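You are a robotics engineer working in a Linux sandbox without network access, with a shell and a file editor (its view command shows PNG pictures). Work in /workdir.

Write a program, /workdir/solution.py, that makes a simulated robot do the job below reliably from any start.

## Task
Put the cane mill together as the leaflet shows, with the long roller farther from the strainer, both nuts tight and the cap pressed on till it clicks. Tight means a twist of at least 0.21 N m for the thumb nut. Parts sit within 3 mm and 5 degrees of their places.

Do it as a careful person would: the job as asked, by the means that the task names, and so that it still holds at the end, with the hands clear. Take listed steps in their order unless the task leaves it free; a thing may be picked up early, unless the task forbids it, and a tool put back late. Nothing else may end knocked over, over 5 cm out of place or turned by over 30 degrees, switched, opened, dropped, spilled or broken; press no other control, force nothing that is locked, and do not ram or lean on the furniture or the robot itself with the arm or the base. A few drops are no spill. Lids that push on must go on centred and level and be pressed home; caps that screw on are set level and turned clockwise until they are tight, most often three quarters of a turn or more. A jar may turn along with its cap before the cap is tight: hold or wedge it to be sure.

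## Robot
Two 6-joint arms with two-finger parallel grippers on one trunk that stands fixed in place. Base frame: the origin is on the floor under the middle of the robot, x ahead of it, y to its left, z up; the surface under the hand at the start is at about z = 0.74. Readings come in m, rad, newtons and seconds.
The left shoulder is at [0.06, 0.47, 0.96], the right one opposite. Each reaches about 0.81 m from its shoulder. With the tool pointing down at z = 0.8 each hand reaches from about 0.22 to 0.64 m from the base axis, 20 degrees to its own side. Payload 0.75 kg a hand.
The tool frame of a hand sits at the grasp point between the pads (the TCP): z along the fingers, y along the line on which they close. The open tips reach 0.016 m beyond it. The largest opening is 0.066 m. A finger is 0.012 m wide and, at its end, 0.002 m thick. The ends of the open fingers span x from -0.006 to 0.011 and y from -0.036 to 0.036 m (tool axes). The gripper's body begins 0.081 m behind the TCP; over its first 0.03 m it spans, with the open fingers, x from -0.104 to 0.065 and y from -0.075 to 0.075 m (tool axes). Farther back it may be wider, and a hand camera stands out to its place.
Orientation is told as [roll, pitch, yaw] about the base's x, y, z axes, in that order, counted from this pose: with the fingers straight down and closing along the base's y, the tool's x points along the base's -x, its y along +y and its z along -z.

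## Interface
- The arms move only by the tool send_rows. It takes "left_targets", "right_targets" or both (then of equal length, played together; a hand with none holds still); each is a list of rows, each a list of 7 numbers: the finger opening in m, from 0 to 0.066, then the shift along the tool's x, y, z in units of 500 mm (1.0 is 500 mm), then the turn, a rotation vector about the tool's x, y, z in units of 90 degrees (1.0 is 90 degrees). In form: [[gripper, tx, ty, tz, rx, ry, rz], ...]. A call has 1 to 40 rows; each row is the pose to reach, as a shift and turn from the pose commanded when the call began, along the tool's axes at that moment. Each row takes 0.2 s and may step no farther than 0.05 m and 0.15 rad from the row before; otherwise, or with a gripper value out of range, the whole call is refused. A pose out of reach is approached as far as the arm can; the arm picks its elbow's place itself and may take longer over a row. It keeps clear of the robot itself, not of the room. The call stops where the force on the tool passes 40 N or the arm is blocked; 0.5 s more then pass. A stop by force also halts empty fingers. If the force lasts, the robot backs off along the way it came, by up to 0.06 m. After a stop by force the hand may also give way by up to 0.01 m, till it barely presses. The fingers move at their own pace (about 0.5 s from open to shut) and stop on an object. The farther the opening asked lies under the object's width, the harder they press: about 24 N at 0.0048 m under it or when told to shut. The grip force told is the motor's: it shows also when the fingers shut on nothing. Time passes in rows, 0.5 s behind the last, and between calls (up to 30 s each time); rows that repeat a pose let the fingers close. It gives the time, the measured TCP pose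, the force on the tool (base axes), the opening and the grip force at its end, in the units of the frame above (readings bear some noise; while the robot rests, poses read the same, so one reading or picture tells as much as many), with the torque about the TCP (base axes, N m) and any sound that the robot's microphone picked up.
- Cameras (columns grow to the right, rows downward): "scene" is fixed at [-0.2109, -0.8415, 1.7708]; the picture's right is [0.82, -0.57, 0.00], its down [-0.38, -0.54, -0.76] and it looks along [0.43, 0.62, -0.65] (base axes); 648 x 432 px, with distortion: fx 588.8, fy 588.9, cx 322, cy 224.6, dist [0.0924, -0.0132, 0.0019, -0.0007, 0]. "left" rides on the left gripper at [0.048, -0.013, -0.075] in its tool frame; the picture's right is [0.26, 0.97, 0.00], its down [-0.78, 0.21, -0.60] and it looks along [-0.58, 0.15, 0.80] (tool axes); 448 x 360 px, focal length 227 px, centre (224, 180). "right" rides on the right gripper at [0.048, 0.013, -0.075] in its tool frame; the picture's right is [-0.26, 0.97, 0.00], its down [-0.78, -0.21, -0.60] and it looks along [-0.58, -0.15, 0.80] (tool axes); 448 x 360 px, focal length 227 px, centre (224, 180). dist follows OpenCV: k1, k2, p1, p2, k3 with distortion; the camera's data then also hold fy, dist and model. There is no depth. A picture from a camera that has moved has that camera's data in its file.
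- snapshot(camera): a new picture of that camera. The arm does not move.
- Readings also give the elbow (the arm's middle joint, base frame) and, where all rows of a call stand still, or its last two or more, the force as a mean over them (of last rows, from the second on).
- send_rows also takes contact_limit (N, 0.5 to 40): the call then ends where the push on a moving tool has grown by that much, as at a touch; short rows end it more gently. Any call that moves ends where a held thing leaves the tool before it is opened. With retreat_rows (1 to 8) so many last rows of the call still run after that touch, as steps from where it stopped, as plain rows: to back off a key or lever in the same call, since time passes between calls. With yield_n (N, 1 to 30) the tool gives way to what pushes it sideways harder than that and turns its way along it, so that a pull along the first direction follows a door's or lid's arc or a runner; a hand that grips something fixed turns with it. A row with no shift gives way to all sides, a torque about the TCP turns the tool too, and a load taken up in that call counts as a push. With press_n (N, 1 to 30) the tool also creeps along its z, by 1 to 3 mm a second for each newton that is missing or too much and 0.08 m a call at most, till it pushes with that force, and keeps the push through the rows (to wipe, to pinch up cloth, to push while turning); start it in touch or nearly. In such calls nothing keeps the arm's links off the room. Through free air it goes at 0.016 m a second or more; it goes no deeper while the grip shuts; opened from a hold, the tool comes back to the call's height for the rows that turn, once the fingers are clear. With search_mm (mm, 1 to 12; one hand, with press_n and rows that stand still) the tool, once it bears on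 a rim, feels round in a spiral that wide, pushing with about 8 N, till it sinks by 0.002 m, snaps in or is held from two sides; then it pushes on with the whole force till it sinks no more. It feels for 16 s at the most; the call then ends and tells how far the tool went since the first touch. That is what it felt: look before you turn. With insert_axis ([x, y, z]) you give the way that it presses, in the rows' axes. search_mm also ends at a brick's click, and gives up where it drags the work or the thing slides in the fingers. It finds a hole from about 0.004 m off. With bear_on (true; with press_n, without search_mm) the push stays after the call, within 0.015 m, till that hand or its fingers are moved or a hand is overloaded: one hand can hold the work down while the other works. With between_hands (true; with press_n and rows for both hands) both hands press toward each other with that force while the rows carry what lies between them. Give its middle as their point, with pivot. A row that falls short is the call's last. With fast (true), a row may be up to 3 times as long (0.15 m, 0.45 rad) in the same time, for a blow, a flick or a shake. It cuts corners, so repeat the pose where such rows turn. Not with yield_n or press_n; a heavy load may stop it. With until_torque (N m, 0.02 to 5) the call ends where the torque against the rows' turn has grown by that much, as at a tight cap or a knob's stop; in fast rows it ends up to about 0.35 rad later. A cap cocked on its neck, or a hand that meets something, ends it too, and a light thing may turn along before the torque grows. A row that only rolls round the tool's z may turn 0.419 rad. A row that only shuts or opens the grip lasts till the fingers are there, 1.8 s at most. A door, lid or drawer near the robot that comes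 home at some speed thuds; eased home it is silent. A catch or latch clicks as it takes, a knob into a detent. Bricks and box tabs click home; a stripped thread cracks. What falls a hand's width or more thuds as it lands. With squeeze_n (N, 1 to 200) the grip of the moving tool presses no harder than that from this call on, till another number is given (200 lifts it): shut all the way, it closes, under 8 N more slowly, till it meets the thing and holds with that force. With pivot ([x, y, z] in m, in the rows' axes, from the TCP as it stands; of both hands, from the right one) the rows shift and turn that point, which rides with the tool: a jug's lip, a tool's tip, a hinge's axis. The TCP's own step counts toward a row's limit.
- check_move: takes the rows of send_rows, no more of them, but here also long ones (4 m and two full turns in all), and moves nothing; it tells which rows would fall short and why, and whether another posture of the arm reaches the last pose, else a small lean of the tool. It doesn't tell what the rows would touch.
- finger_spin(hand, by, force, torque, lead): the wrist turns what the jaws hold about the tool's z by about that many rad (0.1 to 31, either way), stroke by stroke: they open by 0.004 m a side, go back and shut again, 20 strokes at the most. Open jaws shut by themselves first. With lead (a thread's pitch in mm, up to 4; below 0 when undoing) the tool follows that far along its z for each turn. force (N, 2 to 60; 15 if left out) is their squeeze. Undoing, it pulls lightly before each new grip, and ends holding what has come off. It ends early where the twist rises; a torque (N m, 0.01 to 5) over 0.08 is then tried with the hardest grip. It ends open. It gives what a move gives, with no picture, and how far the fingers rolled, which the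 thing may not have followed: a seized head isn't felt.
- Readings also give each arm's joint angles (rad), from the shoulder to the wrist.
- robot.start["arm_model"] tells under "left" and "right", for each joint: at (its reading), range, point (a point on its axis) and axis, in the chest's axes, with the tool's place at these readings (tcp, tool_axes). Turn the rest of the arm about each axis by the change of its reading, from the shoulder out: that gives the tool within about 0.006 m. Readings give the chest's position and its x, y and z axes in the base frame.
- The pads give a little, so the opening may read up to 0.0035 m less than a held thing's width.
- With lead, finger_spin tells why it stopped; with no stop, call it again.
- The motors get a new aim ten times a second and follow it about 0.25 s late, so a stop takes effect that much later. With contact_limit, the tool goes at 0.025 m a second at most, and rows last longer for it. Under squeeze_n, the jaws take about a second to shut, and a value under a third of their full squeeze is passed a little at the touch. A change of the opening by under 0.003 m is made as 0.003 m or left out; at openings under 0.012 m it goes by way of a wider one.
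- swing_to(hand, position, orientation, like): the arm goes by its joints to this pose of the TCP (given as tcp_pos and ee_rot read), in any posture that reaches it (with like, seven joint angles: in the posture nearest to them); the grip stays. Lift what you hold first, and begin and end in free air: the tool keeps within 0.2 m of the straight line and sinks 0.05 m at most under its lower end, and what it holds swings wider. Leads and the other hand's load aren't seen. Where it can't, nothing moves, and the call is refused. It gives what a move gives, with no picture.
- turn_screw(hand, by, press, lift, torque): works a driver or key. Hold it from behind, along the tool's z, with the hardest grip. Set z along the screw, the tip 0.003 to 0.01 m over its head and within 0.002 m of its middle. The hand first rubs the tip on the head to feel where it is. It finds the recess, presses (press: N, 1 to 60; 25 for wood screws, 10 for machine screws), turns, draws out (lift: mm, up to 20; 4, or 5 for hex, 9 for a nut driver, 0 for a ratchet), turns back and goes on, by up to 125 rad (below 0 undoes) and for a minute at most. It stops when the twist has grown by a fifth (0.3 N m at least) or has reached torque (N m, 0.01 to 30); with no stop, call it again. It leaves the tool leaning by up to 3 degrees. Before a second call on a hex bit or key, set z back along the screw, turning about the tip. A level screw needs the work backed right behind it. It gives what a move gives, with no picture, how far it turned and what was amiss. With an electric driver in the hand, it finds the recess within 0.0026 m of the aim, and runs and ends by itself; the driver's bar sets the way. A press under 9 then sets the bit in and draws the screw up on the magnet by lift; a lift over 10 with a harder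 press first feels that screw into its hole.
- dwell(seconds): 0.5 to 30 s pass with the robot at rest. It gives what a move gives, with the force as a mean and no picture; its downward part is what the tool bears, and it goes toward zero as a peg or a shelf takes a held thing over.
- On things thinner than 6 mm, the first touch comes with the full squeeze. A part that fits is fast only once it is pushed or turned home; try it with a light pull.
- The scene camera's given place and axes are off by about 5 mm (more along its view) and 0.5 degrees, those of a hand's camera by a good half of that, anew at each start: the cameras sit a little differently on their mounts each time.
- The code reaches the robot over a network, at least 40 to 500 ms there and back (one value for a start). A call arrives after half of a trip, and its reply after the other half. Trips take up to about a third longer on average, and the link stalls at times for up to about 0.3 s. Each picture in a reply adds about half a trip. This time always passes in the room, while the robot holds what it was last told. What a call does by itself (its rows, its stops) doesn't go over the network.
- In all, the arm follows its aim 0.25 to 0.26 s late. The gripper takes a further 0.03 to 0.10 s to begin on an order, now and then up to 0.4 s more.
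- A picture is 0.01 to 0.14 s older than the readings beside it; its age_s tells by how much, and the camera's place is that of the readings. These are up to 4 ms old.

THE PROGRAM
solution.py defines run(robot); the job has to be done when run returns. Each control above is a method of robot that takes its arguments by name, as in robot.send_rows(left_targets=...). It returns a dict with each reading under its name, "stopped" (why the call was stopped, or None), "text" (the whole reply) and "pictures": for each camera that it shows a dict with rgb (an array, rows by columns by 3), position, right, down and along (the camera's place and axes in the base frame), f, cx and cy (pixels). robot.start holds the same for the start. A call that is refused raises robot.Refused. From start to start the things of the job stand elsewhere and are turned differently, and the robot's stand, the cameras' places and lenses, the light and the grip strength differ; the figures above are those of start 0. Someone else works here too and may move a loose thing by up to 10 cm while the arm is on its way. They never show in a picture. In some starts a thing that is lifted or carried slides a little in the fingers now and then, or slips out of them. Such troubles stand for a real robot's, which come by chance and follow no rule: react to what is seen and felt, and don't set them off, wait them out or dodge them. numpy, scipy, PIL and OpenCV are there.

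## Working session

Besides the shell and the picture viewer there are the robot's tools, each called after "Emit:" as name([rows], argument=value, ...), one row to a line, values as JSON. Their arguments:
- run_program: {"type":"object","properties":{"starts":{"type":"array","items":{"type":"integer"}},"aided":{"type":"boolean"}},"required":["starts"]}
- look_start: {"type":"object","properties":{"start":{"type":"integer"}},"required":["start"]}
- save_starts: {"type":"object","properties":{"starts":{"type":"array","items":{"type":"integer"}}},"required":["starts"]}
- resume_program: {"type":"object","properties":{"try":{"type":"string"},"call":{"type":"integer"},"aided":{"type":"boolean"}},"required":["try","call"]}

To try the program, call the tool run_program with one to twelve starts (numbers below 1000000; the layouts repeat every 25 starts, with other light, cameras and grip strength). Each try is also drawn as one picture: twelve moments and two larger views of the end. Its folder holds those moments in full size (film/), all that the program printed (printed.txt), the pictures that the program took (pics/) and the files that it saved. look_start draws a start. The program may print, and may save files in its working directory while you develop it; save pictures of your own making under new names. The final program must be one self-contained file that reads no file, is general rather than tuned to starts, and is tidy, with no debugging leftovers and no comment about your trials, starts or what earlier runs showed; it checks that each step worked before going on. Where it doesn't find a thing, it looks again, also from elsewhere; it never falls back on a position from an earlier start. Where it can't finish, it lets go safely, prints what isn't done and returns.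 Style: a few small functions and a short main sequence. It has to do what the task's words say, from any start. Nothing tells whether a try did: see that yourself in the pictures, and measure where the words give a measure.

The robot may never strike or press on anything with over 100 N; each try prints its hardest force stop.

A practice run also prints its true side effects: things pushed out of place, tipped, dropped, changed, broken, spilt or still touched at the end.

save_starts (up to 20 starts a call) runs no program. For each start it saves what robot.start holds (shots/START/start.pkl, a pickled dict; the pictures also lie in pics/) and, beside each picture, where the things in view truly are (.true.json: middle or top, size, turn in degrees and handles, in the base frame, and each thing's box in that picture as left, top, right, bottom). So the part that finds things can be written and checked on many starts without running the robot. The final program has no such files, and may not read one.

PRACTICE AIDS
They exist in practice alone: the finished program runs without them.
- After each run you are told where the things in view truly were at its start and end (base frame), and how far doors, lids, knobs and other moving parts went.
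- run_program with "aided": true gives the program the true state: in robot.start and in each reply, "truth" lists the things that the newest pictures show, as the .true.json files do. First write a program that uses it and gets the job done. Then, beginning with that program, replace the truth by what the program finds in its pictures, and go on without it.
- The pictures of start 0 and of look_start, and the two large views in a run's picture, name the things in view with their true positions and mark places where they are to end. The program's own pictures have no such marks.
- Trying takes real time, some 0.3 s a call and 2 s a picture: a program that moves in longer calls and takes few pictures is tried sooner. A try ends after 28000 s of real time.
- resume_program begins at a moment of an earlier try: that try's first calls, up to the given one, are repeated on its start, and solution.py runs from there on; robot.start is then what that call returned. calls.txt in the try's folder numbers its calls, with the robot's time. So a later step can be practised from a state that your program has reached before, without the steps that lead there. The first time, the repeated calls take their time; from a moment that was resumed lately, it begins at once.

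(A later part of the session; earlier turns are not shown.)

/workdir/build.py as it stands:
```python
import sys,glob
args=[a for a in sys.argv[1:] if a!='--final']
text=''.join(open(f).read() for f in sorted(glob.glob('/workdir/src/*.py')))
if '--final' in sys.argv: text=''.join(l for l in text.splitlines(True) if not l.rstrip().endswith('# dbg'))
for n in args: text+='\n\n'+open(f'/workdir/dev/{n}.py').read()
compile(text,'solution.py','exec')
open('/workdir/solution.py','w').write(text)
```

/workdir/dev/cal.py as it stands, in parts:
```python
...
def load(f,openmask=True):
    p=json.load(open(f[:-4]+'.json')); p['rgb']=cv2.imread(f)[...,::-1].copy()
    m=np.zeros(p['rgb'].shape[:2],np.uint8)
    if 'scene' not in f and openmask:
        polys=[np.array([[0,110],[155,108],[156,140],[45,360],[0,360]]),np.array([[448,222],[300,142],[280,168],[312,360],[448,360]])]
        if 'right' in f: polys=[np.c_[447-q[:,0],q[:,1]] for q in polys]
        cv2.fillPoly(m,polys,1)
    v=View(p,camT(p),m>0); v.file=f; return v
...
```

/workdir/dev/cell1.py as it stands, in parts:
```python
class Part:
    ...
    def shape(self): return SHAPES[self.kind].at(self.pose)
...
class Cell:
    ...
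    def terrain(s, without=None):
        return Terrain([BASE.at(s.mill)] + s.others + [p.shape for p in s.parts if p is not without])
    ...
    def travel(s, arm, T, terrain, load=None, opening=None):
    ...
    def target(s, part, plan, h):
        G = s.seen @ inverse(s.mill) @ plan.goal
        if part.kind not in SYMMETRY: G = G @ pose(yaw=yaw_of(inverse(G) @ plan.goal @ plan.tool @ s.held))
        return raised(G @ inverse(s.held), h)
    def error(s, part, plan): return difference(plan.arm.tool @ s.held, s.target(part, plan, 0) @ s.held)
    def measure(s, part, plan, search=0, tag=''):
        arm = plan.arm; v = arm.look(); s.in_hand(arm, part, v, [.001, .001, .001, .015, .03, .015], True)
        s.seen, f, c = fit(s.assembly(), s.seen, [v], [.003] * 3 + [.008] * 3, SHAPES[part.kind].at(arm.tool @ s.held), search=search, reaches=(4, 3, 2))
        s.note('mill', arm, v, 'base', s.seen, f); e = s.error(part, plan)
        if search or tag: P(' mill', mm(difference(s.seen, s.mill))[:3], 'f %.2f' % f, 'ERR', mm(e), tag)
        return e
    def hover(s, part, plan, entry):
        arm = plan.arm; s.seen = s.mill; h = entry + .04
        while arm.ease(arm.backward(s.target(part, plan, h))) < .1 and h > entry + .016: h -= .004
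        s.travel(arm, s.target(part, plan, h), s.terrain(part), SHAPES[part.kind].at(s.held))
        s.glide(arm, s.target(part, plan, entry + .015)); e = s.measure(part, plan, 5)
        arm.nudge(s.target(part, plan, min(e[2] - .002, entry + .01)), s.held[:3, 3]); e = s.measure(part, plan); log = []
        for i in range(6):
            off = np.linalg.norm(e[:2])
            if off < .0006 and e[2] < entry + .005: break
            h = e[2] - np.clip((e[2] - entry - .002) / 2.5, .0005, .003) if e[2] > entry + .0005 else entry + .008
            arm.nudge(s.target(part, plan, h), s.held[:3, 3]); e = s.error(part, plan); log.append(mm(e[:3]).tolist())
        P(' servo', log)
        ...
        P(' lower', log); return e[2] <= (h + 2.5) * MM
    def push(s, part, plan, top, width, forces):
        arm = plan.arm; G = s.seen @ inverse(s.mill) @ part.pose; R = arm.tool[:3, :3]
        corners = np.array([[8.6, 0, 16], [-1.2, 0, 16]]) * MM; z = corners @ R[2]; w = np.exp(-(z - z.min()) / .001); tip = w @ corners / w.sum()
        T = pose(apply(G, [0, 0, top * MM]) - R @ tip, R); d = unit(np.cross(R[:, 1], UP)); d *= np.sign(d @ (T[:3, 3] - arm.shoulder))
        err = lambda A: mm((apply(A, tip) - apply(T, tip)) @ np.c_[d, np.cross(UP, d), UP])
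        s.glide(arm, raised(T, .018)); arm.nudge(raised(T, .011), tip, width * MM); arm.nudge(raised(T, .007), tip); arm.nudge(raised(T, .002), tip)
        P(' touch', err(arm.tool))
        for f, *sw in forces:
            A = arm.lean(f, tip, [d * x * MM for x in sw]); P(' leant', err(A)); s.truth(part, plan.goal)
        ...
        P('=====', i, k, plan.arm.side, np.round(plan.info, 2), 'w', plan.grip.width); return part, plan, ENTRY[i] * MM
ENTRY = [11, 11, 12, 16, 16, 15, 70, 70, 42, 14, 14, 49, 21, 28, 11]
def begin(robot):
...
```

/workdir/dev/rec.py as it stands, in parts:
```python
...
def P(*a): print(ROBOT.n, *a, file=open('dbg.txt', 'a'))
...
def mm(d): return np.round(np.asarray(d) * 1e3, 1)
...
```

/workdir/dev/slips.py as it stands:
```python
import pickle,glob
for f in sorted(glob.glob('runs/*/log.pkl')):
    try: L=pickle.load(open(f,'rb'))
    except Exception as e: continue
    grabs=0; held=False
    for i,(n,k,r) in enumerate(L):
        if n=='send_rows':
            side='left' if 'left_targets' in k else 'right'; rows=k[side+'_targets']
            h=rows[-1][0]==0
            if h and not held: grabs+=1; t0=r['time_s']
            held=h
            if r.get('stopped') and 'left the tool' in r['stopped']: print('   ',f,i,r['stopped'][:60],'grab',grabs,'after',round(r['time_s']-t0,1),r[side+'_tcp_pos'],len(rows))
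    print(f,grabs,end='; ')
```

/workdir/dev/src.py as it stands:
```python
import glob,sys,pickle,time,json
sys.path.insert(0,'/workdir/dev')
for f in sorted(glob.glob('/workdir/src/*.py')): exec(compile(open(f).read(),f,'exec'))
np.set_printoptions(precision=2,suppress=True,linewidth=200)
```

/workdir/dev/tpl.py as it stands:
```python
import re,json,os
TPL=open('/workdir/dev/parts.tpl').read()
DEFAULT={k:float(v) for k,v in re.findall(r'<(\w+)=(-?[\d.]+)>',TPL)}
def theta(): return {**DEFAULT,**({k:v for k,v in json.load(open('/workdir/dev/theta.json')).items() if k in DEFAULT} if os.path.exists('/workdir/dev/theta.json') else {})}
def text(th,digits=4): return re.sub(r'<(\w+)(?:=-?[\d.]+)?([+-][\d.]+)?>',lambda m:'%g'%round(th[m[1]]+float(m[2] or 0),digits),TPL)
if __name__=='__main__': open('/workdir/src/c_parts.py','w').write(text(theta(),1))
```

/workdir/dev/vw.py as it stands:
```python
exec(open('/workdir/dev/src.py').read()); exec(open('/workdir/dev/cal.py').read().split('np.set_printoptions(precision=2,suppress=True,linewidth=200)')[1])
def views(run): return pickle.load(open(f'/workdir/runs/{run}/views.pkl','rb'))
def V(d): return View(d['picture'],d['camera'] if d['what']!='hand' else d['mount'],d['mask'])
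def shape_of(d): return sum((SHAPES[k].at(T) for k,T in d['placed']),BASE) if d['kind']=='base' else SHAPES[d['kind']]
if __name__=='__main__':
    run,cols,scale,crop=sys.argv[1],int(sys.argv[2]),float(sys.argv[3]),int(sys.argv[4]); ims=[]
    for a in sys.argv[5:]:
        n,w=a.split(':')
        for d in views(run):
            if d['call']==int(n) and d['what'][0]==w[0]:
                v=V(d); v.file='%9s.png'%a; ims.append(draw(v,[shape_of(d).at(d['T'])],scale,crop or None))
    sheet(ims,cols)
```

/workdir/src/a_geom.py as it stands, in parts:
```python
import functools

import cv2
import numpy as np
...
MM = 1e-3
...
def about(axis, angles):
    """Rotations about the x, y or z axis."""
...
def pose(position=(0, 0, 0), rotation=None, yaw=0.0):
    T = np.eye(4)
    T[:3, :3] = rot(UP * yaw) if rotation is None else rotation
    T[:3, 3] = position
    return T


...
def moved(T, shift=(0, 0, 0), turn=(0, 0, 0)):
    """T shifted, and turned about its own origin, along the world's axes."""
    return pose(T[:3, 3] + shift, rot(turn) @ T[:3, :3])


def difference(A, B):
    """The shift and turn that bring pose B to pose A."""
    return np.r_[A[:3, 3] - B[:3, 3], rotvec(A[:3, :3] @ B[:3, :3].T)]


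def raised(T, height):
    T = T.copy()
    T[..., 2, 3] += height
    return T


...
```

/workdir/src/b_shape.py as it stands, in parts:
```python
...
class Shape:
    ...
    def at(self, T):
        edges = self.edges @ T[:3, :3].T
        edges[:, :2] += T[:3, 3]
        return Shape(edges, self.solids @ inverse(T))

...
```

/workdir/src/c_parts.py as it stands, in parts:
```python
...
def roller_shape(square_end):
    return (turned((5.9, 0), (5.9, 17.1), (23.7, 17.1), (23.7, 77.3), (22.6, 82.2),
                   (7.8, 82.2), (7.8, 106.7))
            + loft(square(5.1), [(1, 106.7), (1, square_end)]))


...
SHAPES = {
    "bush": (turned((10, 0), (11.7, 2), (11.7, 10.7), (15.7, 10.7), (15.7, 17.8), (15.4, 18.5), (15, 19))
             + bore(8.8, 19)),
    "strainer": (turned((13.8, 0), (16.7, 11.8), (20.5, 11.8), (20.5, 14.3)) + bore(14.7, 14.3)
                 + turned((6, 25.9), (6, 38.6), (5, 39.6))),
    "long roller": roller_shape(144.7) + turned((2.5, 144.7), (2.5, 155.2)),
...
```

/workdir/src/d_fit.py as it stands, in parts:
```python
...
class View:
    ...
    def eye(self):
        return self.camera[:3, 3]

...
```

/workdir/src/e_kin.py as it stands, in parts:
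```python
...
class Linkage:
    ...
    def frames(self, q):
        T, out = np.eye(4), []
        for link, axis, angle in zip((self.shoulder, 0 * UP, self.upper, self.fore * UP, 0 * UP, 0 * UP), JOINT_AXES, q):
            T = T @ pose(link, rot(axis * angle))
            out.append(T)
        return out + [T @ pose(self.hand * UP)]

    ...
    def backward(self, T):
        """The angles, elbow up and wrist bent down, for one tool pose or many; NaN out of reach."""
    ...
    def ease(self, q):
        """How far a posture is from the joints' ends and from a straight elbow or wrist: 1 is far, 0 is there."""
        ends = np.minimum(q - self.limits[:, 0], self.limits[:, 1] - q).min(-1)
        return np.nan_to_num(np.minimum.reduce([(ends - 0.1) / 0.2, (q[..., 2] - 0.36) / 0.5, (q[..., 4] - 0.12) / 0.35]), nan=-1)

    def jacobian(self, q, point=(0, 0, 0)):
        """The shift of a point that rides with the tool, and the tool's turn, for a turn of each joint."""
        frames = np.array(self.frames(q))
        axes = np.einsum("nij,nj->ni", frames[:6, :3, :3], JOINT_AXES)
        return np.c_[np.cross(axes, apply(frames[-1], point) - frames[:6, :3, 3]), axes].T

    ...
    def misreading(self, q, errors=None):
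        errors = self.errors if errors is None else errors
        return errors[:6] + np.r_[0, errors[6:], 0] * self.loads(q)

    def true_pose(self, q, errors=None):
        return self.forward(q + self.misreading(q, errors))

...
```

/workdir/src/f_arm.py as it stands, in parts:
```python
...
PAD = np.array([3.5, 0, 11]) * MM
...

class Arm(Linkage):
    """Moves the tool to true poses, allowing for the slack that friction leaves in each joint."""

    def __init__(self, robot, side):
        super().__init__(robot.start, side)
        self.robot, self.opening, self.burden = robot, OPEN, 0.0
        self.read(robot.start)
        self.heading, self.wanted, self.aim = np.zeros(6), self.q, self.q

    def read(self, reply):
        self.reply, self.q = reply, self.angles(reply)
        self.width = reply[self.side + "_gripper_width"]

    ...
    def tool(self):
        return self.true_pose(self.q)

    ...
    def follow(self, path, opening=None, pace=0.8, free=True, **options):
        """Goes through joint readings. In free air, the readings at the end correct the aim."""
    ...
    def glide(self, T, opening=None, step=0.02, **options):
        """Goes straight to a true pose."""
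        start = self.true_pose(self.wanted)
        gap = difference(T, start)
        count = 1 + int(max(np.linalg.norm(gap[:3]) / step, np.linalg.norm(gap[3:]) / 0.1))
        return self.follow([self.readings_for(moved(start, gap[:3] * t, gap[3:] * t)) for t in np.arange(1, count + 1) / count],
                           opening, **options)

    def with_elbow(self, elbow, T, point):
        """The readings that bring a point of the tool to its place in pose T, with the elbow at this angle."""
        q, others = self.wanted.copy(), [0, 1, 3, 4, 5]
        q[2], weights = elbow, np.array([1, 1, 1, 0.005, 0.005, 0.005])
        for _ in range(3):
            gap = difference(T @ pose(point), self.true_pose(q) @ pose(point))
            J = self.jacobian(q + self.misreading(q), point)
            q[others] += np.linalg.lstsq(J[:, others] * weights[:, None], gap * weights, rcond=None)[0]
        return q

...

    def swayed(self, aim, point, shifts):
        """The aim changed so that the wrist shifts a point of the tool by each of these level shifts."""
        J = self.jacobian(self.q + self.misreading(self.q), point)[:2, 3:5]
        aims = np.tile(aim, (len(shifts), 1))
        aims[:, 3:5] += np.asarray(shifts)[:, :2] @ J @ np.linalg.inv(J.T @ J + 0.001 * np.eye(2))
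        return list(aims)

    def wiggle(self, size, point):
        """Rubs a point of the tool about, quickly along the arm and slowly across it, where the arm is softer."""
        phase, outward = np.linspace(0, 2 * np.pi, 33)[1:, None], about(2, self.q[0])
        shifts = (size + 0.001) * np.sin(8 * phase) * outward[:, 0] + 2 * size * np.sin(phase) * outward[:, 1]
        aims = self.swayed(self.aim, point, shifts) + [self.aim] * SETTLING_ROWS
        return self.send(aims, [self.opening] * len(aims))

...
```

View /workdir/runs/022_start6/film.png

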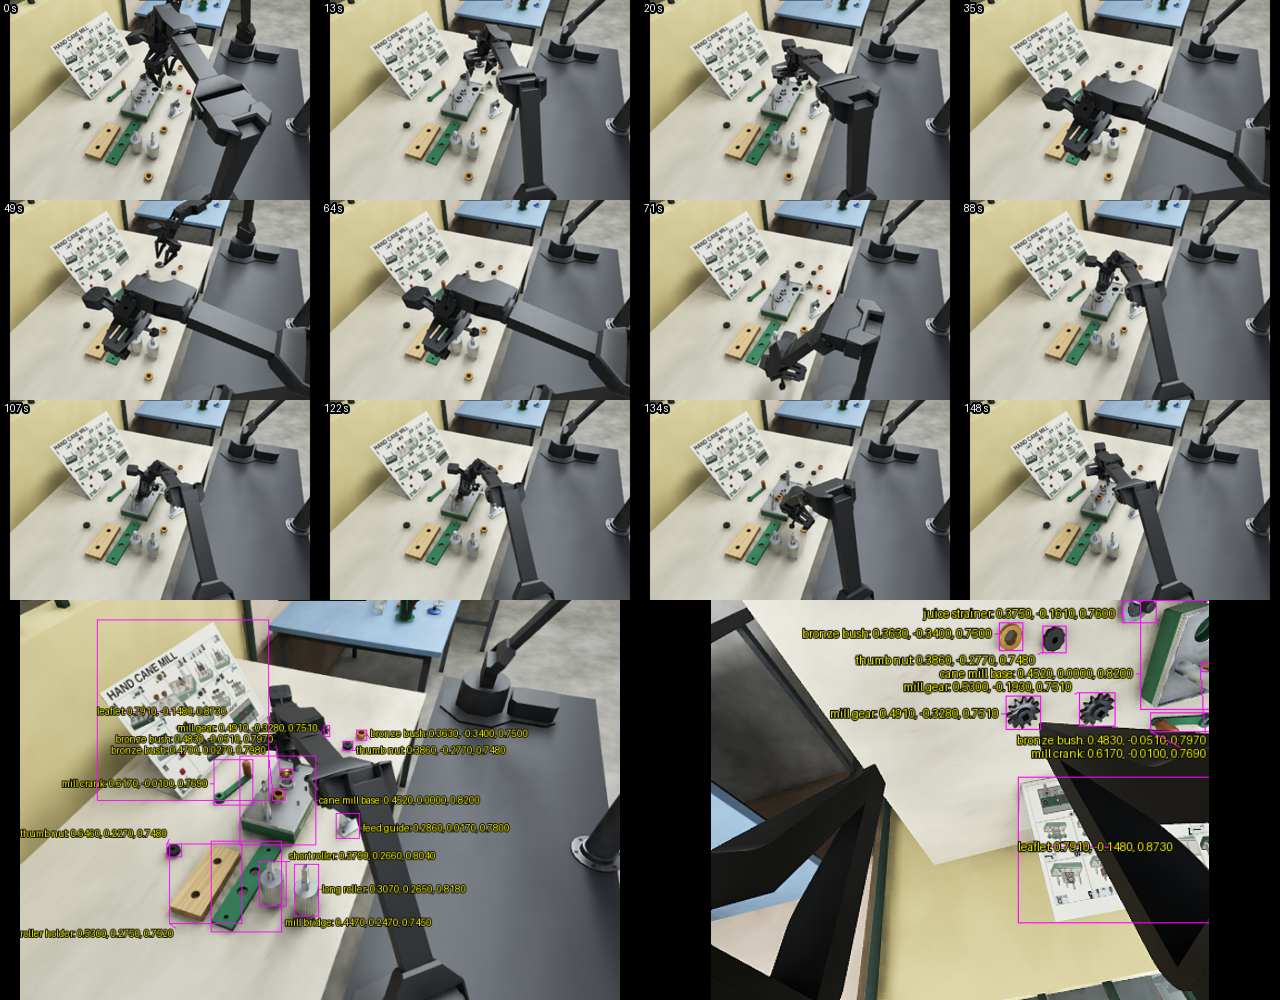

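```bash
cd /workdir && cat dev/cal.py | tail -40; python dev/vw.py 022_start6 2 4 140 68:h 40:h; cp v/a.png v/b.png; ls runs/017_start1/pics | grep png | tail -8; grep -n "hand\|=====" runs/017_start1/dbg.txt | tail -8
```

```text
    m=np.zeros(p['rgb'].shape[:2],np.uint8)
    if 'scene' not in f and openmask:
        polys=[np.array([[0,110],[155,108],[156,140],[45,360],[0,360]]),np.array([[448,222],[300,142],[280,168],[312,360],[448,360]])]
        if 'right' in f: polys=[np.c_[447-q[:,0],q[:,1]] for q in polys]
        cv2.fillPoly(m,polys,1)
    v=View(p,camT(p),m>0); v.file=f; return v
def draw(v,shapes,scale=2,crop=None,others=None,gam=1):
    a=cv2.resize((255*(v.rgb[...,::-1]/255.)**gam).astype(np.uint8),None,fx=scale,fy=scale,interpolation=cv2.INTER_CUBIC); U=[]
    for s in shapes:
        P,_,_=outline(s,v,others,spacing=2); u=(v.project(P)+.5)*scale-.5; U.append(u)
        for x,y in u: cv2.circle(a,(int(x*16),int(y*16)),12,(255,0,255),-1,cv2.LINE_AA,4)
    if crop:
        U=np.concatenate(U); c=((U.min(0)+U.max(0))/2) if len(U) else np.array([0,0]); a=cv2.getRectSubPix(a,(crop,crop),(int(c[0]),int(c[1])))
    a=a[::-1,::-1].copy() if 'scene' not in getattr(v,'file','') else a
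    cv2.putText(a,getattr(v,'file','')[-13:-4],(3,12),0,.4,(0,0,255)); return a
def sheet(ims,cols,out='/workdir/v/a.png'):
    h=max(a.shape[0] for a in ims);w=max(a.shape[1] for a in ims)
    S=np.zeros((h*((len(ims)+cols-1)//cols),w*cols,3),np.uint8)
    for i,a in enumerate(ims): S[i//cols*h:i//cols*h+a.shape[0],i%cols*w:i%cols*w+a.shape[1]]=a
    cv2.imwrite(out,S)
def shapefit(make,P,free,items,doubt,rounds=3,reach=2):
    """items: list of [view,T,guess]"""
    doubt=np.array(doubt)
    for rd in range(rounds):
        S=make(**P); dS=[(make(**{**P,k:P[k]+.05}).edges-S.edges)/.05 for k in free]
        H=np.eye(len(free))*1.0; g=np.zeros(len(free)); Q=[]
        for it in items:
            v,T,G=it; T,f,c=fit(S,T,[v],doubt,reaches=(reach+1,reach)); it[1]=T; Q.append(f)
            ST=S.at(T); pts,n,e=outline(ST,v,spacing=2)
            if len(pts)<10: continue
            pl,w=edge_peaks(v,v.project(pts),n,reach); lk=w*np.exp(-.5*(pl/(.5*reach))**2); b=lk.argmax(1); i=np.arange(len(b)); r=pl[i,b]; w=lk[i,b]
            J=np.einsum('ni,nij->nj',n,pixel_jacobian(v,pts,T[:3,3]))
            t=(np.linalg.norm(pts-ST.edges[e,0],axis=1)/np.linalg.norm(ST.edges[e,1]-ST.edges[e,0],axis=1))[:,None]
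            K=np.array([np.sum(J[:,:3]*((d[e,0]*(1-t)+d[e,1]*t)@T[:3,:3].T),1) for d in dS]).T
            Pr=np.diag(1/doubt**2)*2; A=J.T*w@J+Pr; B=J.T*w@K; gj=J.T*w@r+Pr@difference(G,T)
            H+=K.T*w@K-B.T@np.linalg.solve(A,B); g+=K.T*w@r-B.T@np.linalg.solve(A,gj)
        d=np.linalg.solve(H,g)
        for k,x in zip(free,d): P[k]=round(float(P[k]+1.3*x),2)
    print(P,'found',np.round(np.mean(Q),3))
    return P
148_left.png
152_left.png
154_left.png
163_left.png
166_left.png
169_left.png
171_left.png
175_left.png
40:89 ===== 2 strainer right [ 1.  1. 20.] w 0.012
44:98  hand [ 1.   1.7 -0.5  5.9  0.5 -2.4] f 0.56 180 w 11.7
54:112 ===== 3 long roller left [ 1.  1. 41.] w 0.046
58:121  hand [0.6 0.6 0.  0.4 3.6 6.7] f 0.59 365 w 47.2
63:134  hand [ 1.3  0.3 -1.  -5.5 28.6 -2.4] f 0.60 361 w 47.2
69:137 ===== 4 short roller left [ 1.  1. 70.] w 0.0146
73:145  hand [  1.    0.3   1.5   8.  -16.2   9. ] f 0.60 251 w 15.5
74:146 travel stopped stopped in row 4 (left hand): the arm was blocked; the commanded pose is now the measured one
```

```bash
cd /workdir && python dev/vw.py 022_start6 2 4 400 68:h 40:h; cp v/a.png v/b.png; python - <<'EOF'
import cv2,numpy as np,glob
a=cv2.imread('v/b.png')
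ims=[cv2.imread(f)[::-1,::-1] for f in ['runs/017_start1/pics/171_left.png',sorted(glob.glob('runs/022_start0/pics/*left.png'))[-2]]]
ims=[cv2.resize(i[130:360,110:340],(600,600),interpolation=cv2.INTER_CUBIC) for i in ims]
b=np.hstack(ims); S=np.zeros((1000,1200,3),np.uint8); S[:400,:a.shape[1]]=a; S[400:]=b; cv2.imwrite('v/a.png',S)
EOF
```

```text
(no output)
```

View /workdir/v/a.png

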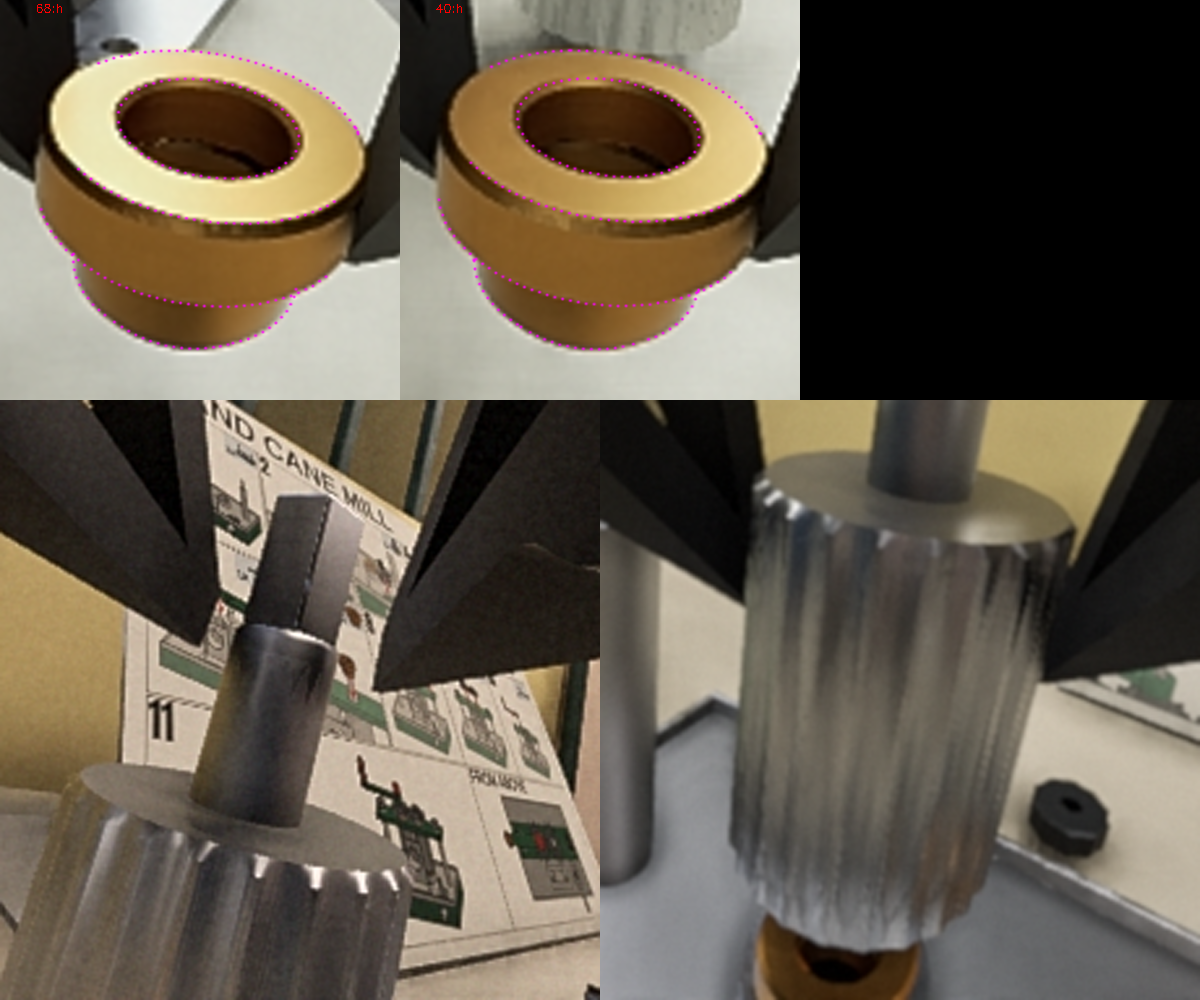

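```bash
cd /workdir && python - <<'EOF'
import cv2,numpy as np,json,glob
out=[]
for s in range(40):
  for c in('left','right','scene'):
    T=json.load(open(f'shots/{s}/pics/000_{c}.true.json'))['things']
    for t in T:
        if 'roller' in t['name'] and 'holder' not in t['name'] and t['tilt']>3:
            b=t['box']; out.append((max(b[2]-b[0],b[3]-b[1]),s,c,b,t))
out.sort(key=lambda t:-t[0]); ims=[]; seen=set()
for _,s,c,b,t in out:
    key=(s%25,t['name'])
    if key not in seen: print(s,c,t['name'],t['centre'],t['yaw'],t['tilt'],t['foot_top_z'],[ (u['name'][:6],u['centre'][:2]) for u in json.load(open(f'shots/{s}/pics/000_{c}.true.json'))['things'] if 'holder' in u['name'] or 'base' in u['name']])
    if (key,c=='scene') in seen: continue
    seen|={key,(key,c=='scene')}
    a=cv2.imread(f'shots/{s}/pics/000_{c}.png'); n=int(max(_*1.5,80)); a=cv2.resize(cv2.getRectSubPix(a,(n,n),((b[0]+b[2])/2,(b[1]+b[3])/2)),(300,300),interpolation=cv2.INTER_CUBIC); cv2.putText(a,f'{s}{c}',(3,12),0,.5,(0,0,255)); ims.append(a)
ims=(ims+[0*ims[0]]*12)[:12]
cv2.imwrite('v/a.png',np.vstack([np.hstack(ims[i:i+4]) for i in (0,4,8)]))
EOF
```

```text
Traceback (most recent call last):
  File "<stdin>", line 8, in <module>
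KeyError: 'box'
```

View /workdir/v/a.png

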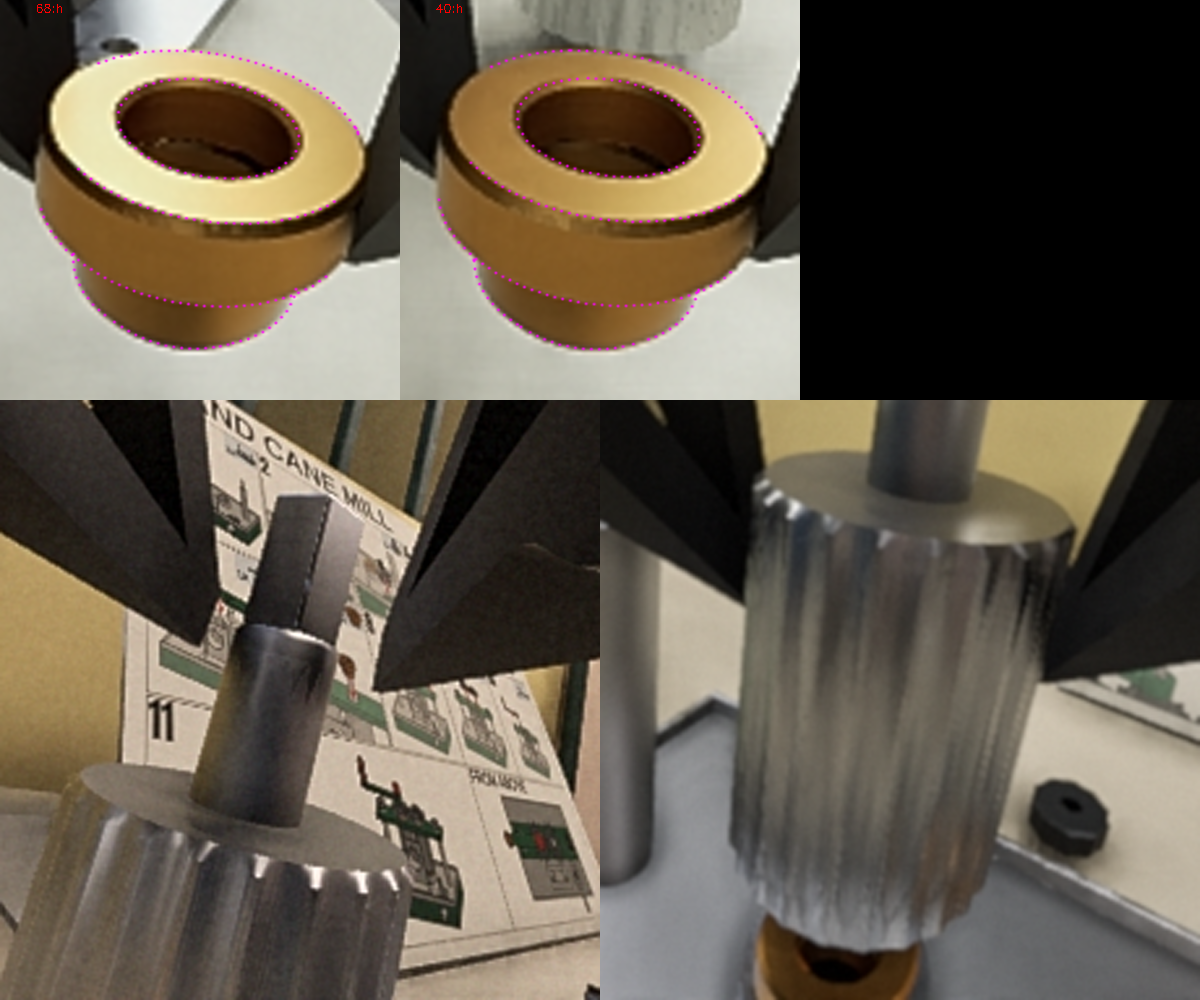

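```bash
cd /workdir && cat > dev/lying.py <<'EOF'
import cv2,numpy as np,json,glob
out=[]
for s in range(40):
  for c in('left','right','scene'):
    T=json.load(open(f'shots/{s}/pics/000_{c}.true.json'))['things']
    for t in T:
        if 'roller' in t['name'] and 'holder' not in t['name'] and t['tilt']>3 and 'box' in t:
            b=t['box']; out.append((max(b[2]-b[0],b[3]-b[1]),s,c,b,t))
out.sort(key=lambda t:-t[0]); ims=[]; seen=set()
for _,s,c,b,t in out:
    key=(s%25,t['name'])
    if key not in seen: print(s,c,t['name'],t['centre'],t['yaw'],t['tilt'],t['foot_top_z'],[ (u['name'][:6],u['centre'][:2]) for u in json.load(open(f'shots/{s}/pics/000_{c}.true.json'))['things'] if 'holder' in u['name'] or 'base' in u['name']])
    if (key,c=='scene') in seen: continue
    seen|={key,(key,c=='scene')}
    a=cv2.imread(f'shots/{s}/pics/000_{c}.png'); n=int(max(_*1.5,80)); a=cv2.resize(cv2.getRectSubPix(a,(n,n),((b[0]+b[2])/2,(b[1]+b[3])/2)),(300,300),interpolation=cv2.INTER_CUBIC); cv2.putText(a,f'{s}{c}',(3,12),0,.5,(0,0,255)); ims.append(a)
ims=(ims+[0*ims[0]]*12)[:12]
cv2.imwrite('v/a.png',np.vstack([np.hstack(ims[i:i+4]) for i in (0,4,8)]))
EOF
python dev/lying.py
```

```text
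37 right short roller [0.356, 0.21, 0.775] 92.0 90 [0.742, 0.807] [('cane m', [0.402, 0.0])]
24 left long roller [0.546, 0.103, 0.783] -77.0 70 [0.732, 0.834] [('cane m', [0.502, -0.05])]
18 scene long roller [0.535, 0.393, 0.764] 6.0 90 [0.736, 0.791] [('cane m', [0.452, -0.1])]
11 left long roller [0.546, 0.042, 0.787] 166.0 65 [0.73, 0.844] [('cane m', [0.502, -0.1])]
21 left long roller [0.511, 0.283, 0.764] -109.0 90 [0.73, 0.798] [('cane m', [0.502, -0.05])]
18 left short roller [0.593, 0.035, 0.764] -172.0 90 [0.736, 0.791] [('cane m', [0.452, -0.1])]
5 left short roller [0.493, 0.216, 0.764] -108.0 90 [0.736, 0.791] [('cane m', [0.402, -0.1])]
```

View /workdir/v/a.png

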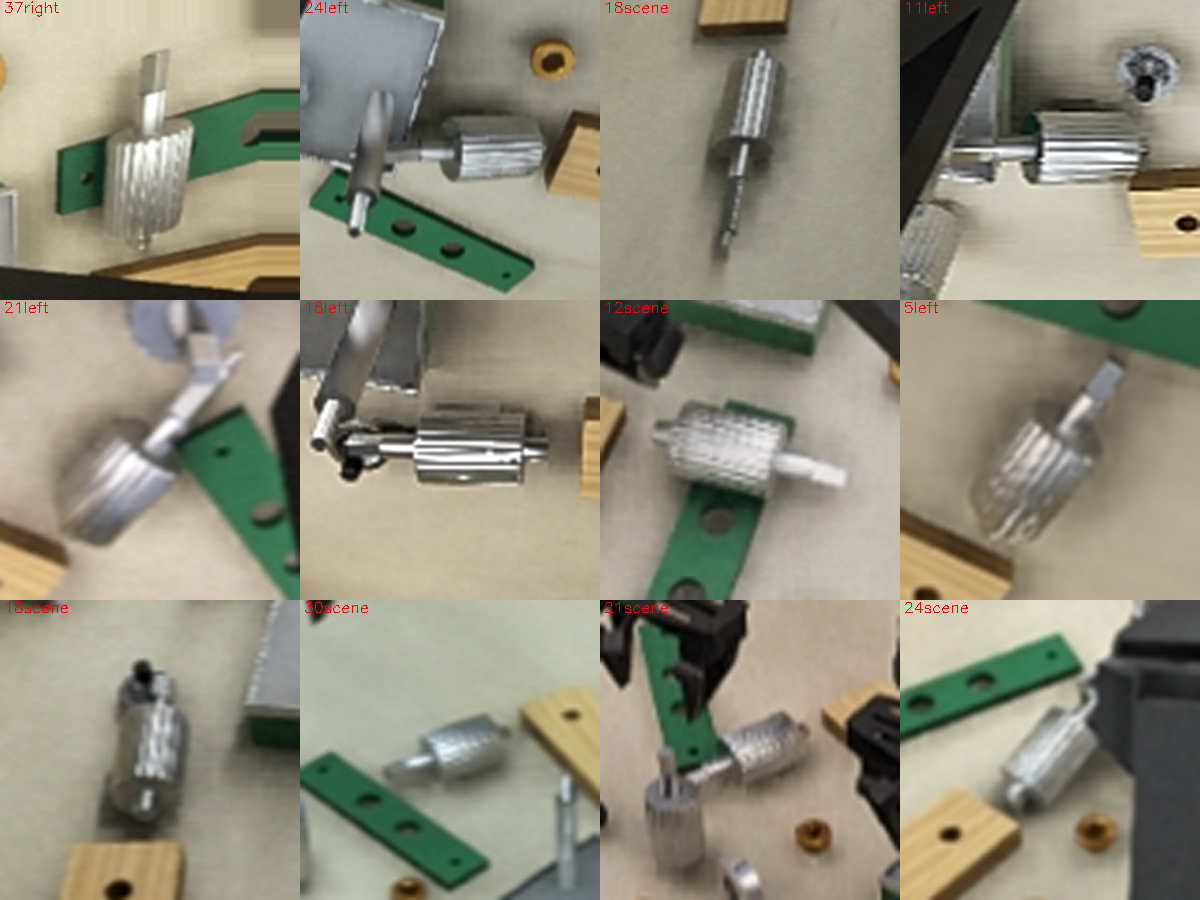

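```bash
cd /workdir
grep -n "stub\|5.9" dev/parts.tpl dev/theta.json | head; python - <<'EOF'
s=open('/workdir/src/f_arm.py').read()
a=s.index("    def with_elbow"); b=s.index("    def swayed")
s=s[:a]+'''    def overloaded(self, q):
        """Whether the shoulder is too weak to rise in this posture. It can still hold and sink."""
        reaches = (np.array(self.frames(q))[[2, 4, 6], :3, 3] - self.shoulder) @ about(2, q[0])[:, 0]
        return reaches @ [8.0, 8.0, 3.5 + self.burden] > SHOULDER_TORQUE

    def nearest(self, T, point, moving, leeway):
        """The readings that bring a point of the tool closest to its place in pose T by these joints, and the misfit."""
        q, scale = self.wanted, 1 / np.array([0.00025] * 3 + [leeway[0], *leeway])
        for _ in range(4):
            gap = difference(T @ pose(point), self.true_pose(q) @ pose(point)) * scale
            J = self.jacobian(q + self.misreading(q), point) * scale[:, None] * moving
            q = q + np.linalg.solve(J.T @ J + 4 * np.eye(6), J.T @ gap)
        return q, gap @ gap

    def nudge(self, T, point=PAD, leeway=(0.008, 0.02), opening=None, free=True):
        """A short, exact move of a point of the tool. The tool leans and turns a little rather than let a big joint turn back."""
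        choices = []
        for big in itertools.product((1, 0), repeat=3):
            q, misfit = self.nearest(T, point, np.r_[big, 1, 1, 1], leeway)
            if q[1] >= self.wanted[1] or not self.overloaded(q):
                choices.append((misfit + sum(big) + ((q - self.wanted) * self.heading < -0.0003) @ REVERSAL_COSTS, q))
        q = min(choices, key=lambda choice: choice[0])[1]
        count = 1 + int(np.linalg.norm(T[:3, 3] - self.true_pose(self.wanted)[:3, 3]) / 0.003)
        return self.follow(np.linspace(self.wanted, q, count + 1)[1:], opening, free=free)

'''+s[b:]
s=s.replace("\n\n\nclass Arm","\nSHOULDER_TORQUE, REVERSAL_COSTS = 9.8, np.array([3, 50, 14, 0, 0, 0])\n\n\nclass Arm")
open('/workdir/src/f_arm.py','w').write(s)
s=open('/workdir/src/a_geom.py').read()
open('/workdir/src/a_geom.py','w').write(s.replace("import functools\n","import functools\nimport itertools\n"))
s=open('/workdir/src/c_parts.py').read()
open('/workdir/src/c_parts.py','w').write(s.replace("(5.9, 0), (5.9, 17.1)","(7.0, 0), (7.8, 1), (7.8, 17.1)").replace("--74.5","74.5"))
s=open('/workdir/dev/cell1.py').read()
a=s.index("    def hover"); b=s.index("    def push")
s=s[:a]+'''    def step(s, part, plan, h, free=True, bias=(0, 0)):
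        arm = plan.arm; st = arm.nudge(moved(s.target(part, plan, h), [*bias, 0]), s.held[:3, 3], LEEWAY.get(part.kind, (.008, .05)), free=free)
        if st: P('STOP', st)
        return s.error(part, plan) - [*bias, 0, 0, 0, 0]
    def hover(s, part, plan, entry):
        arm = plan.arm; s.seen = s.mill; h = entry + .04
        while arm.ease(arm.backward(s.target(part, plan, h))) < .1 and h > entry + .016: h -= .004
        s.travel(arm, s.target(part, plan, h), s.terrain(part), SHAPES[part.kind].at(s.held))
        s.glide(arm, s.target(part, plan, entry + .016)); e = s.measure(part, plan, 5)
        s.step(part, plan, min(e[2] - .002, entry + .009)); s.servo(part, plan, entry, s.measure(part, plan))
    def servo(s, part, plan, entry, e, bias=(0, 0)):
        log = []
        for i in range(7):
            off = np.linalg.norm(e[:2]) + (.09 * abs(e[5]) if part.kind == 'bridge' else 0)
            if off < .0005 + .00005 * i and e[2] < entry + .004: break
            e = s.step(part, plan, max(e[2] - .0005 - (e[2] - entry - .002) / 2, entry + .002), bias=bias); log.append(mm(e[:3]).tolist())
        P(' servo', log, mm(e[3:]))
    def lower(s, part, plan, heights, yaw=0):
        arm = plan.arm; log = []; arm.wanted = arm.q; foot = s.held[:3, 3]
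        for h in heights:
            e = s.step(part, plan, h * MM, False); log.append((h, mm(e[:3]).tolist()))
            for size in (1.2, 2.2):
                if e[2] > (h + 2.5) * MM: arm.wiggle(size * MM, foot); e = s.error(part, plan); log.append(('wig', mm(e[:3]).tolist()))
            if e[2] > (h + 2.5) * MM: break
        P(' lower', log); return e[2] <= (h + 2.5) * MM
'''+s[b:]
s=s.replace("arm.nudge(raised(T, .011), tip, width * MM)","arm.nudge(raised(T, .011), tip, opening=width * MM)")
s=s.replace("ENTRY = [11, 11, 12, 16, 16,","LEEWAY = dict(bridge=(.004, .003), guide=(.008, .008), gear=(.008, .015), crank=(.008, .015))\nENTRY = [11, 11, 12, 17, 17,")
open('/workdir/dev/cell1.py','w').write(s)
EOF
python build.py rec world cell1 x7; echo "022_start0 116" > dev/resume.txt
```

```text
dev/parts.tpl:21:    return (turned((<stub=7>, 0), (<stub>, <r0=17>), (<roll=23.7>, <r0>), (<roll>, <r1=77>), (<rollb=22.7>, <r2=78>),
dev/parts.tpl:43:    "guide": (block(<gx0=-12.9>, <gx1=16.9>, -<gy=37>, <gy>, 0, <gz=2.5>) + block(<gx2=13.2>, <gx1>, -<gy2=25.9>, <gy2>, <gz>, <gtop=80>)
dev/theta.json:1:{"stub": 5.872751361851869, "r0": 17.120697396038384, "roll": 23.673144945002807, "r1": 77.34880797072815, "rollb": 22.561056692813278, "r2": 82.21088952460394, "neck": 7.773003387298656, "n1": 106.73858696884783, "sq": 5.077213729977753, "seat": 26.997873010783383, "post": 92.07298896256663, "deck": 43.43438836604195, "bx0": -74.54913281814119, "bx1": 57.84183772315715, "by": 115.21153892804853, "bz0": 4.633158611450779, "bz1": 38.37213301611083, "rim": 48.69057208748799, "drain": 16.933656766711227, "dx": -46.213884446330525, "dy": -71.86531257066943, "sp": 4.657258638415738, "sp1": 96.17896415998777, "spz": 29.565456544280416, "boss": 19.00546816750717, "bossz": 57.71997738834358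, "seatr": 13.41876871434472, "pin": 2.7760798673711906, "pinz": 56.48693659658059, "px": -51.01504333681553, "py": 26.99696654745181, "pr": 8.863208114833299, "pz": 135.754222031852, "stud": 3.7863727578617477, "sz": 159.753028116219, "bu": 11.650003281188988, "bu0": 10.680941943513627, "fl": 15.679568283950818, "fl1": 17.78343775702874, "fl2": 15.014377539403982, "bu1": 18.995932351708557, "bub": 8.84130013199, "s0": 13.77392499877713, "s1": 16.731182316678527, "sz1": 11.799824933174307, "s2": 20.519247617392665, "sz2": 14.292486442237218, "s3": 14.683621517204918, "s4": 6.031061111532878, "sz3": 25.872631324126953, "sz4": 38.56160422929512, "lsq": 144.72567955617495, "lp": 2.4658752571872173, "ltop": 155.24644465849522, "ssq": 127.28511367124331, "gx0": -12.983324345026642, "gx1": 17.11664272388696, "gy": 36.85289333958808, "gz": 5.220799943558497, "gx2": 13.359473271968307, "gy2": 25.79532915059823, "gtop": 79.51682704858656, "gh": 3.5613833567627604, "ghy": 27.00822528046127, "gf0": 16.840360368097933, "gf1": 20.16089222712436, "gfx": 3.013310917207968, "gfz": 54.33956933068721, "brx": 23.90475396536981, "bry": 109.67240123994806, "brz": 10.60549342501475, "brh": 11.7399611875093, "brs": 26.91861738358314, "brp": 4.596854865591288, "brq": 91.87085561070901, "nu0": 14.360785868422123, "nu1": 15.162821100159562, "nz0": 5.166758435201121, "nz1": 14.991291067713648, "nub": 4.101853622385633, "ge0": 21.47556671646398, "ge1": 30.342060765904307, "gez": 8.99258061867191, "hub": 13.058822865472541, "hubz": 20.729910905103768, "gsq": 5.792577529008033, "ch": 13.190865168871063, "chz": 15.685505765390088, "csq": 5.596055587645015, "cl": 112.96794354742218, "cw": 8.257751920332828, "cz0": 0.0, "cz": 7.444611451680411, "k0": 6.640056139779816, "k1": 10.604197080086784, "kz1": 10.121185650141951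, "kz2": 50.24765437703143, "k3": 6.9340994671415155, "kz3": 57.329744871904104, "kx": 106.91690806619899, "cap": 12.20086557519882, "capz": 14.027848843064572, "cap2": 10.397375237639132, "capz2": 15.218238005723224}
```

Emit:
resume_program(try="022_start0", call=116, aided=true)

```text
start 0: the program ran to its end; ended at 481 s after 105 calls; force stops 0; side effects: cm bridge is still touched; picture: runs/023_start0/film.png
truly, at the start (base frame, m): bronze bush middle [0.279, 0.368, 0.75], turned 166.0 degrees; bronze bush middle [0.26, 0.181, 0.75], turned 149.0 degrees; bronze bush middle [0.309, 0.099, 0.75], turned -133.0 degrees; bronze bush middle [0.314, -0.17, 0.75], turned 37.0 degrees; juice strainer middle [0.602, 0.102, 0.76], turned 83.0 degrees; feed guide middle [0.264, -0.047, 0.78], turned -53.0 degrees; long roller middle [0.364, 0.448, 0.818], turned 58.0 degrees; mill gear middle [0.473, -0.22, 0.751], turned 153.0 degrees; short roller middle [0.476, 0.466, 0.804], turned -76.0 degrees; mill gear middle [0.312, -0.312, 0.751], turned -151.0 degrees; mill bridge middle [0.447, 0.295, 0.745], turned -90.0 degrees; mill crank middle [0.483, -0.418, 0.769], turned -38.0 degrees; thumb nut middle [0.35, 0.249, 0.748], turned -100.0 degrees; thumb nut middle [0.598, -0.006, 0.748], turned -81.0 degrees; shaft cap middle [0.482, -0.304, 0.748], turned 124.0 degrees; cane mill base middle [0.452, 0.0, 0.82], turned -90.0 degrees
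truly, at the end (base frame, m): bronze bush middle [0.47, -0.027, 0.797], turned 16.0 degrees; bronze bush middle [0.309, 0.099, 0.75], turned -133.0 degrees; bronze bush middle [0.314, -0.17, 0.75], turned 37.0 degrees; juice strainer middle [0.424, -0.072, 0.792], turned 25.0 degrees; feed guide middle [0.42, 0.0, 0.824], turned -90.0 degrees; long roller middle [0.469, 0.027, 0.868], turned -2.0 degrees; mill gear middle [0.473, -0.22, 0.751], turned 153.0 degrees; short roller middle [0.606, -0.057, 0.764], turned 89.0 degrees; mill gear middle [0.312, -0.312, 0.751], turned -151.0 degrees; mill bridge middle [0.465, -0.004, 0.931], turned -91.0 degrees; mill crank middle [0.483, -0.418, 0.769], turned -38.0 degrees; thumb nut middle [0.35, 0.249, 0.748], turned -100.0 degrees; shaft cap middle [0.482, -0.304, 0.748], turned 124.0 degrees; cane mill base middle [0.452, 0.0, 0.82], turned -90.0 degrees; roller holder middle [0.53, 0.275, 0.752], turned -90.0 degrees; leaflet middle [0.794, -0.191, 0.873], turned -91.0 degrees
calls 221 real s 283 cpu 5
```

```bash
cd /workdir && cat > d.sh <<'EOF'
#!/bin/bash
f=$(ls -d runs/*start${1:-*} | tail -1); echo $f; cut -c1-${3:-300} $f/dbg.txt | grep -v " see \|grasp err" | tail -${2:-40}
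EOF
chmod +x d.sh; ./d.sh 0
```

```text
runs/023_start0
139  mill [ 1.5  0.3 -0.5] f 0.71 ERR [ -0.8  -0.7   3.1  -5.3  16.3 -12.4] end
139   TRUTH [0.47, 0.027, 0.871] -1.0 1 [0.793, 0.949]
142  placed [  0.2   0.4  -1.4  -3.7   3.3 -11. ] f 0.68 0.53
142   TRUTH [0.47, 0.027, 0.868] -2.0 0 [0.79, 0.945]
142 #ck step
142 ===== 4 short roller left [ 1.  1. 50.] w 0.0156
150  hand [  0.9   2.    0.3 -25.8   3.6 -11.5] f 0.69 245 w 15.5
154  mill [ 1.1 -0.7 -1.1] f 0.59 ERR [-1.6  5.7 27.  17.4  4.9  3.3] 
156  hand [  0.2   3.8  -0.1 -20.   -5.8  23.7] f 0.31 262 w 15.5
160  servo [[-0.4, 1.6, 18.6], [0.5, -0.9, 18.9], [0.6, -0.3, 18.6], [0.4, -0.5, 18.5]] [-2.1  4.1  3.1]
160 #ck hover
164  lower [(12, [-0.9, -0.3, 13.0]), (7, [-1.3, 0.2, 6.4]), (2, [-0.4, -1.1, 6.1]), ('wig', [-0.5, 0.2, 2.2])]
165  hand [  1.1   0.7   1.   -7.5 -11.9   6.2] f 0.31 258 w 15.5
165  mill [ 1.6 -0.3 -1.1] f 0.61 ERR [-0.3  0.4  0.8 13.8 -5.4 -8.6] end
165   TRUTH [0.481, -0.029, 0.858] 9.0 17 [0.789, 0.927]
168  placed [0. 0. 0. 0. 0. 0.] f 0.57 0.00
168   TRUTH [0.606, -0.057, 0.764] 89.0 90 [0.73, 0.798]
168 #ck step
168 ===== 5 guide right [ 1.   0.7 50. ] w 0.052000000000000005
177  hand [-0.2 -1.3  0.1  4.3  9.5  0.2] f 0.66 321 w 51.7
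180  mill [ 0.1  0.9 -0.3] f 0.57 ERR [-0.3 -1.3 27.4  4.1  7.1  6. ] 
188  servo [[1.1, -1.2, 18.3], [-0.4, 1.1, 16.6], [0.0, 0.7, 16.4], [-0.4, -1.8, 16.3], [1.1, 0.7, 17.5], [0.4, -0.5, 16.7]] [ 3.1 -0.7  0.7]
188 #ck hover
191  lower [(10, [-0.4, 0.9, 12.5]), (2, [0.6, 0.5, 5.0]), ('wig', [-1.5, -0.0, 0.7])]
192  mill [-0.7  0.2 -0.3] f 0.53 ERR [ -0.5   0.3   0.7   1.3   9.3 -23.9] end
192   TRUTH [0.42, 0.0, 0.825] -89.0 1 [0.785, 0.866]
195  placed [  0.4  -0.2   0.7  -6.  -21.  -14.3] f 0.54 0.67
195   TRUTH [0.42, 0.0, 0.824] -90.0 0 [0.784, 0.864]
195 #ck step
195 ===== 6 bridge left [ 0.3  0.9 20. ] w 0.048
204  hand [ 1.6  1.6  0.3  2.6 11.8 -3. ] f 0.13 338 w 47.9
207  mill [ 1.5 -0.4  0.3] f 0.52 ERR [-0.5  2.1 80.1 19.1 11.4  5.6] 
209  hand [  0.6   2.9  -0.8 -12.6   9.6 -30.6] f 0.30 342 w 47.9
216  servo [[0.6, 0.5, 74.9], [-0.1, 1.0, 72.6], [0.1, -1.4, 73.3], [-1.2, 0.1, 71.9], [-0.3, 0.4, 72.1], [0.6, 0.3, 72.3], [0.2, 0.1, 72.8]] [-1.2 -6.   5.8]
216 #ck hover
220  lower [(60, [-0.4, -0.3, 61.4]), (50, [0.2, -0.3, 54.7]), ('wig', [-0.3, 0.1, 55.9]), ('wig', [-1.4, 0.6, 55.5])]
221  hand [ 0.6 -0.4  1.4  8.3 15.7 -0.7] f 0.33 340 w 47.9
221  mill [ 2.4 -0.2  1.7] f 0.58 ERR [-2.4  0.7 53.  -0.8 -0.3  1.6] end
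221   TRUTH [0.465, -0.004, 0.931] -91.0 7 [0.911, 0.95]
221 #ck stuck
```

```bash
cd /workdir && head -12 runs/023_start0/dbg.txt | cut -c1-250; python dev/vw.py 023_start0 3 1 0 150:h 156:h 165:h 204:h 209:h 221:h 180:m 207:m 221:m
```

```text
116 #ck step
116 ===== 3 long roller left [ 1.  1. 35.] w 0.0475
118  see [  4.4  -1.2  -0.5  -1.4  -3.7 -34.8] f 0.64 197
120  see [-0.5  0.9  0.6  5.1  1.8 11. ] f 0.70 410
122  grasp err [ 0.2 -0.4 -0.5  1.4 -0.1  3.3] width 47.7
124  hand [ 0.8  0.3 -0.8 -2.7 -3.1  7.1] f 0.69 363 w 47.7
128  mill [ 1.2 -0.5 -0.5] f 0.67 ERR [-1.2  2.6 31.5  9.4 13.3 -2.8] 
133  servo [[-0.0, 0.7, 18.5], [-0.5, 0.6, 18.4], [-0.3, 0.3, 18.3]] [  0.6   2.2 -19. ]
133 #ck hover
138  lower [(12, [0.5, -0.6, 15.6]), ('wig', [-0.7, -0.4, 11.3]), (7, [-0.8, -0.2, 10.7]), ('wig', [-0.6, -0.1, 6.4]), (2, [-0.5, -0.2, 3.6])]
139  mill [ 1.5  0.3 -0.5] f 0.71 ERR [ -0.8  -0.7   3.1  -5.3  16.3 -12.4] end
139   TRUTH [0.47, 0.027, 0.871] -1.0 1 [0.793, 0.949]
```

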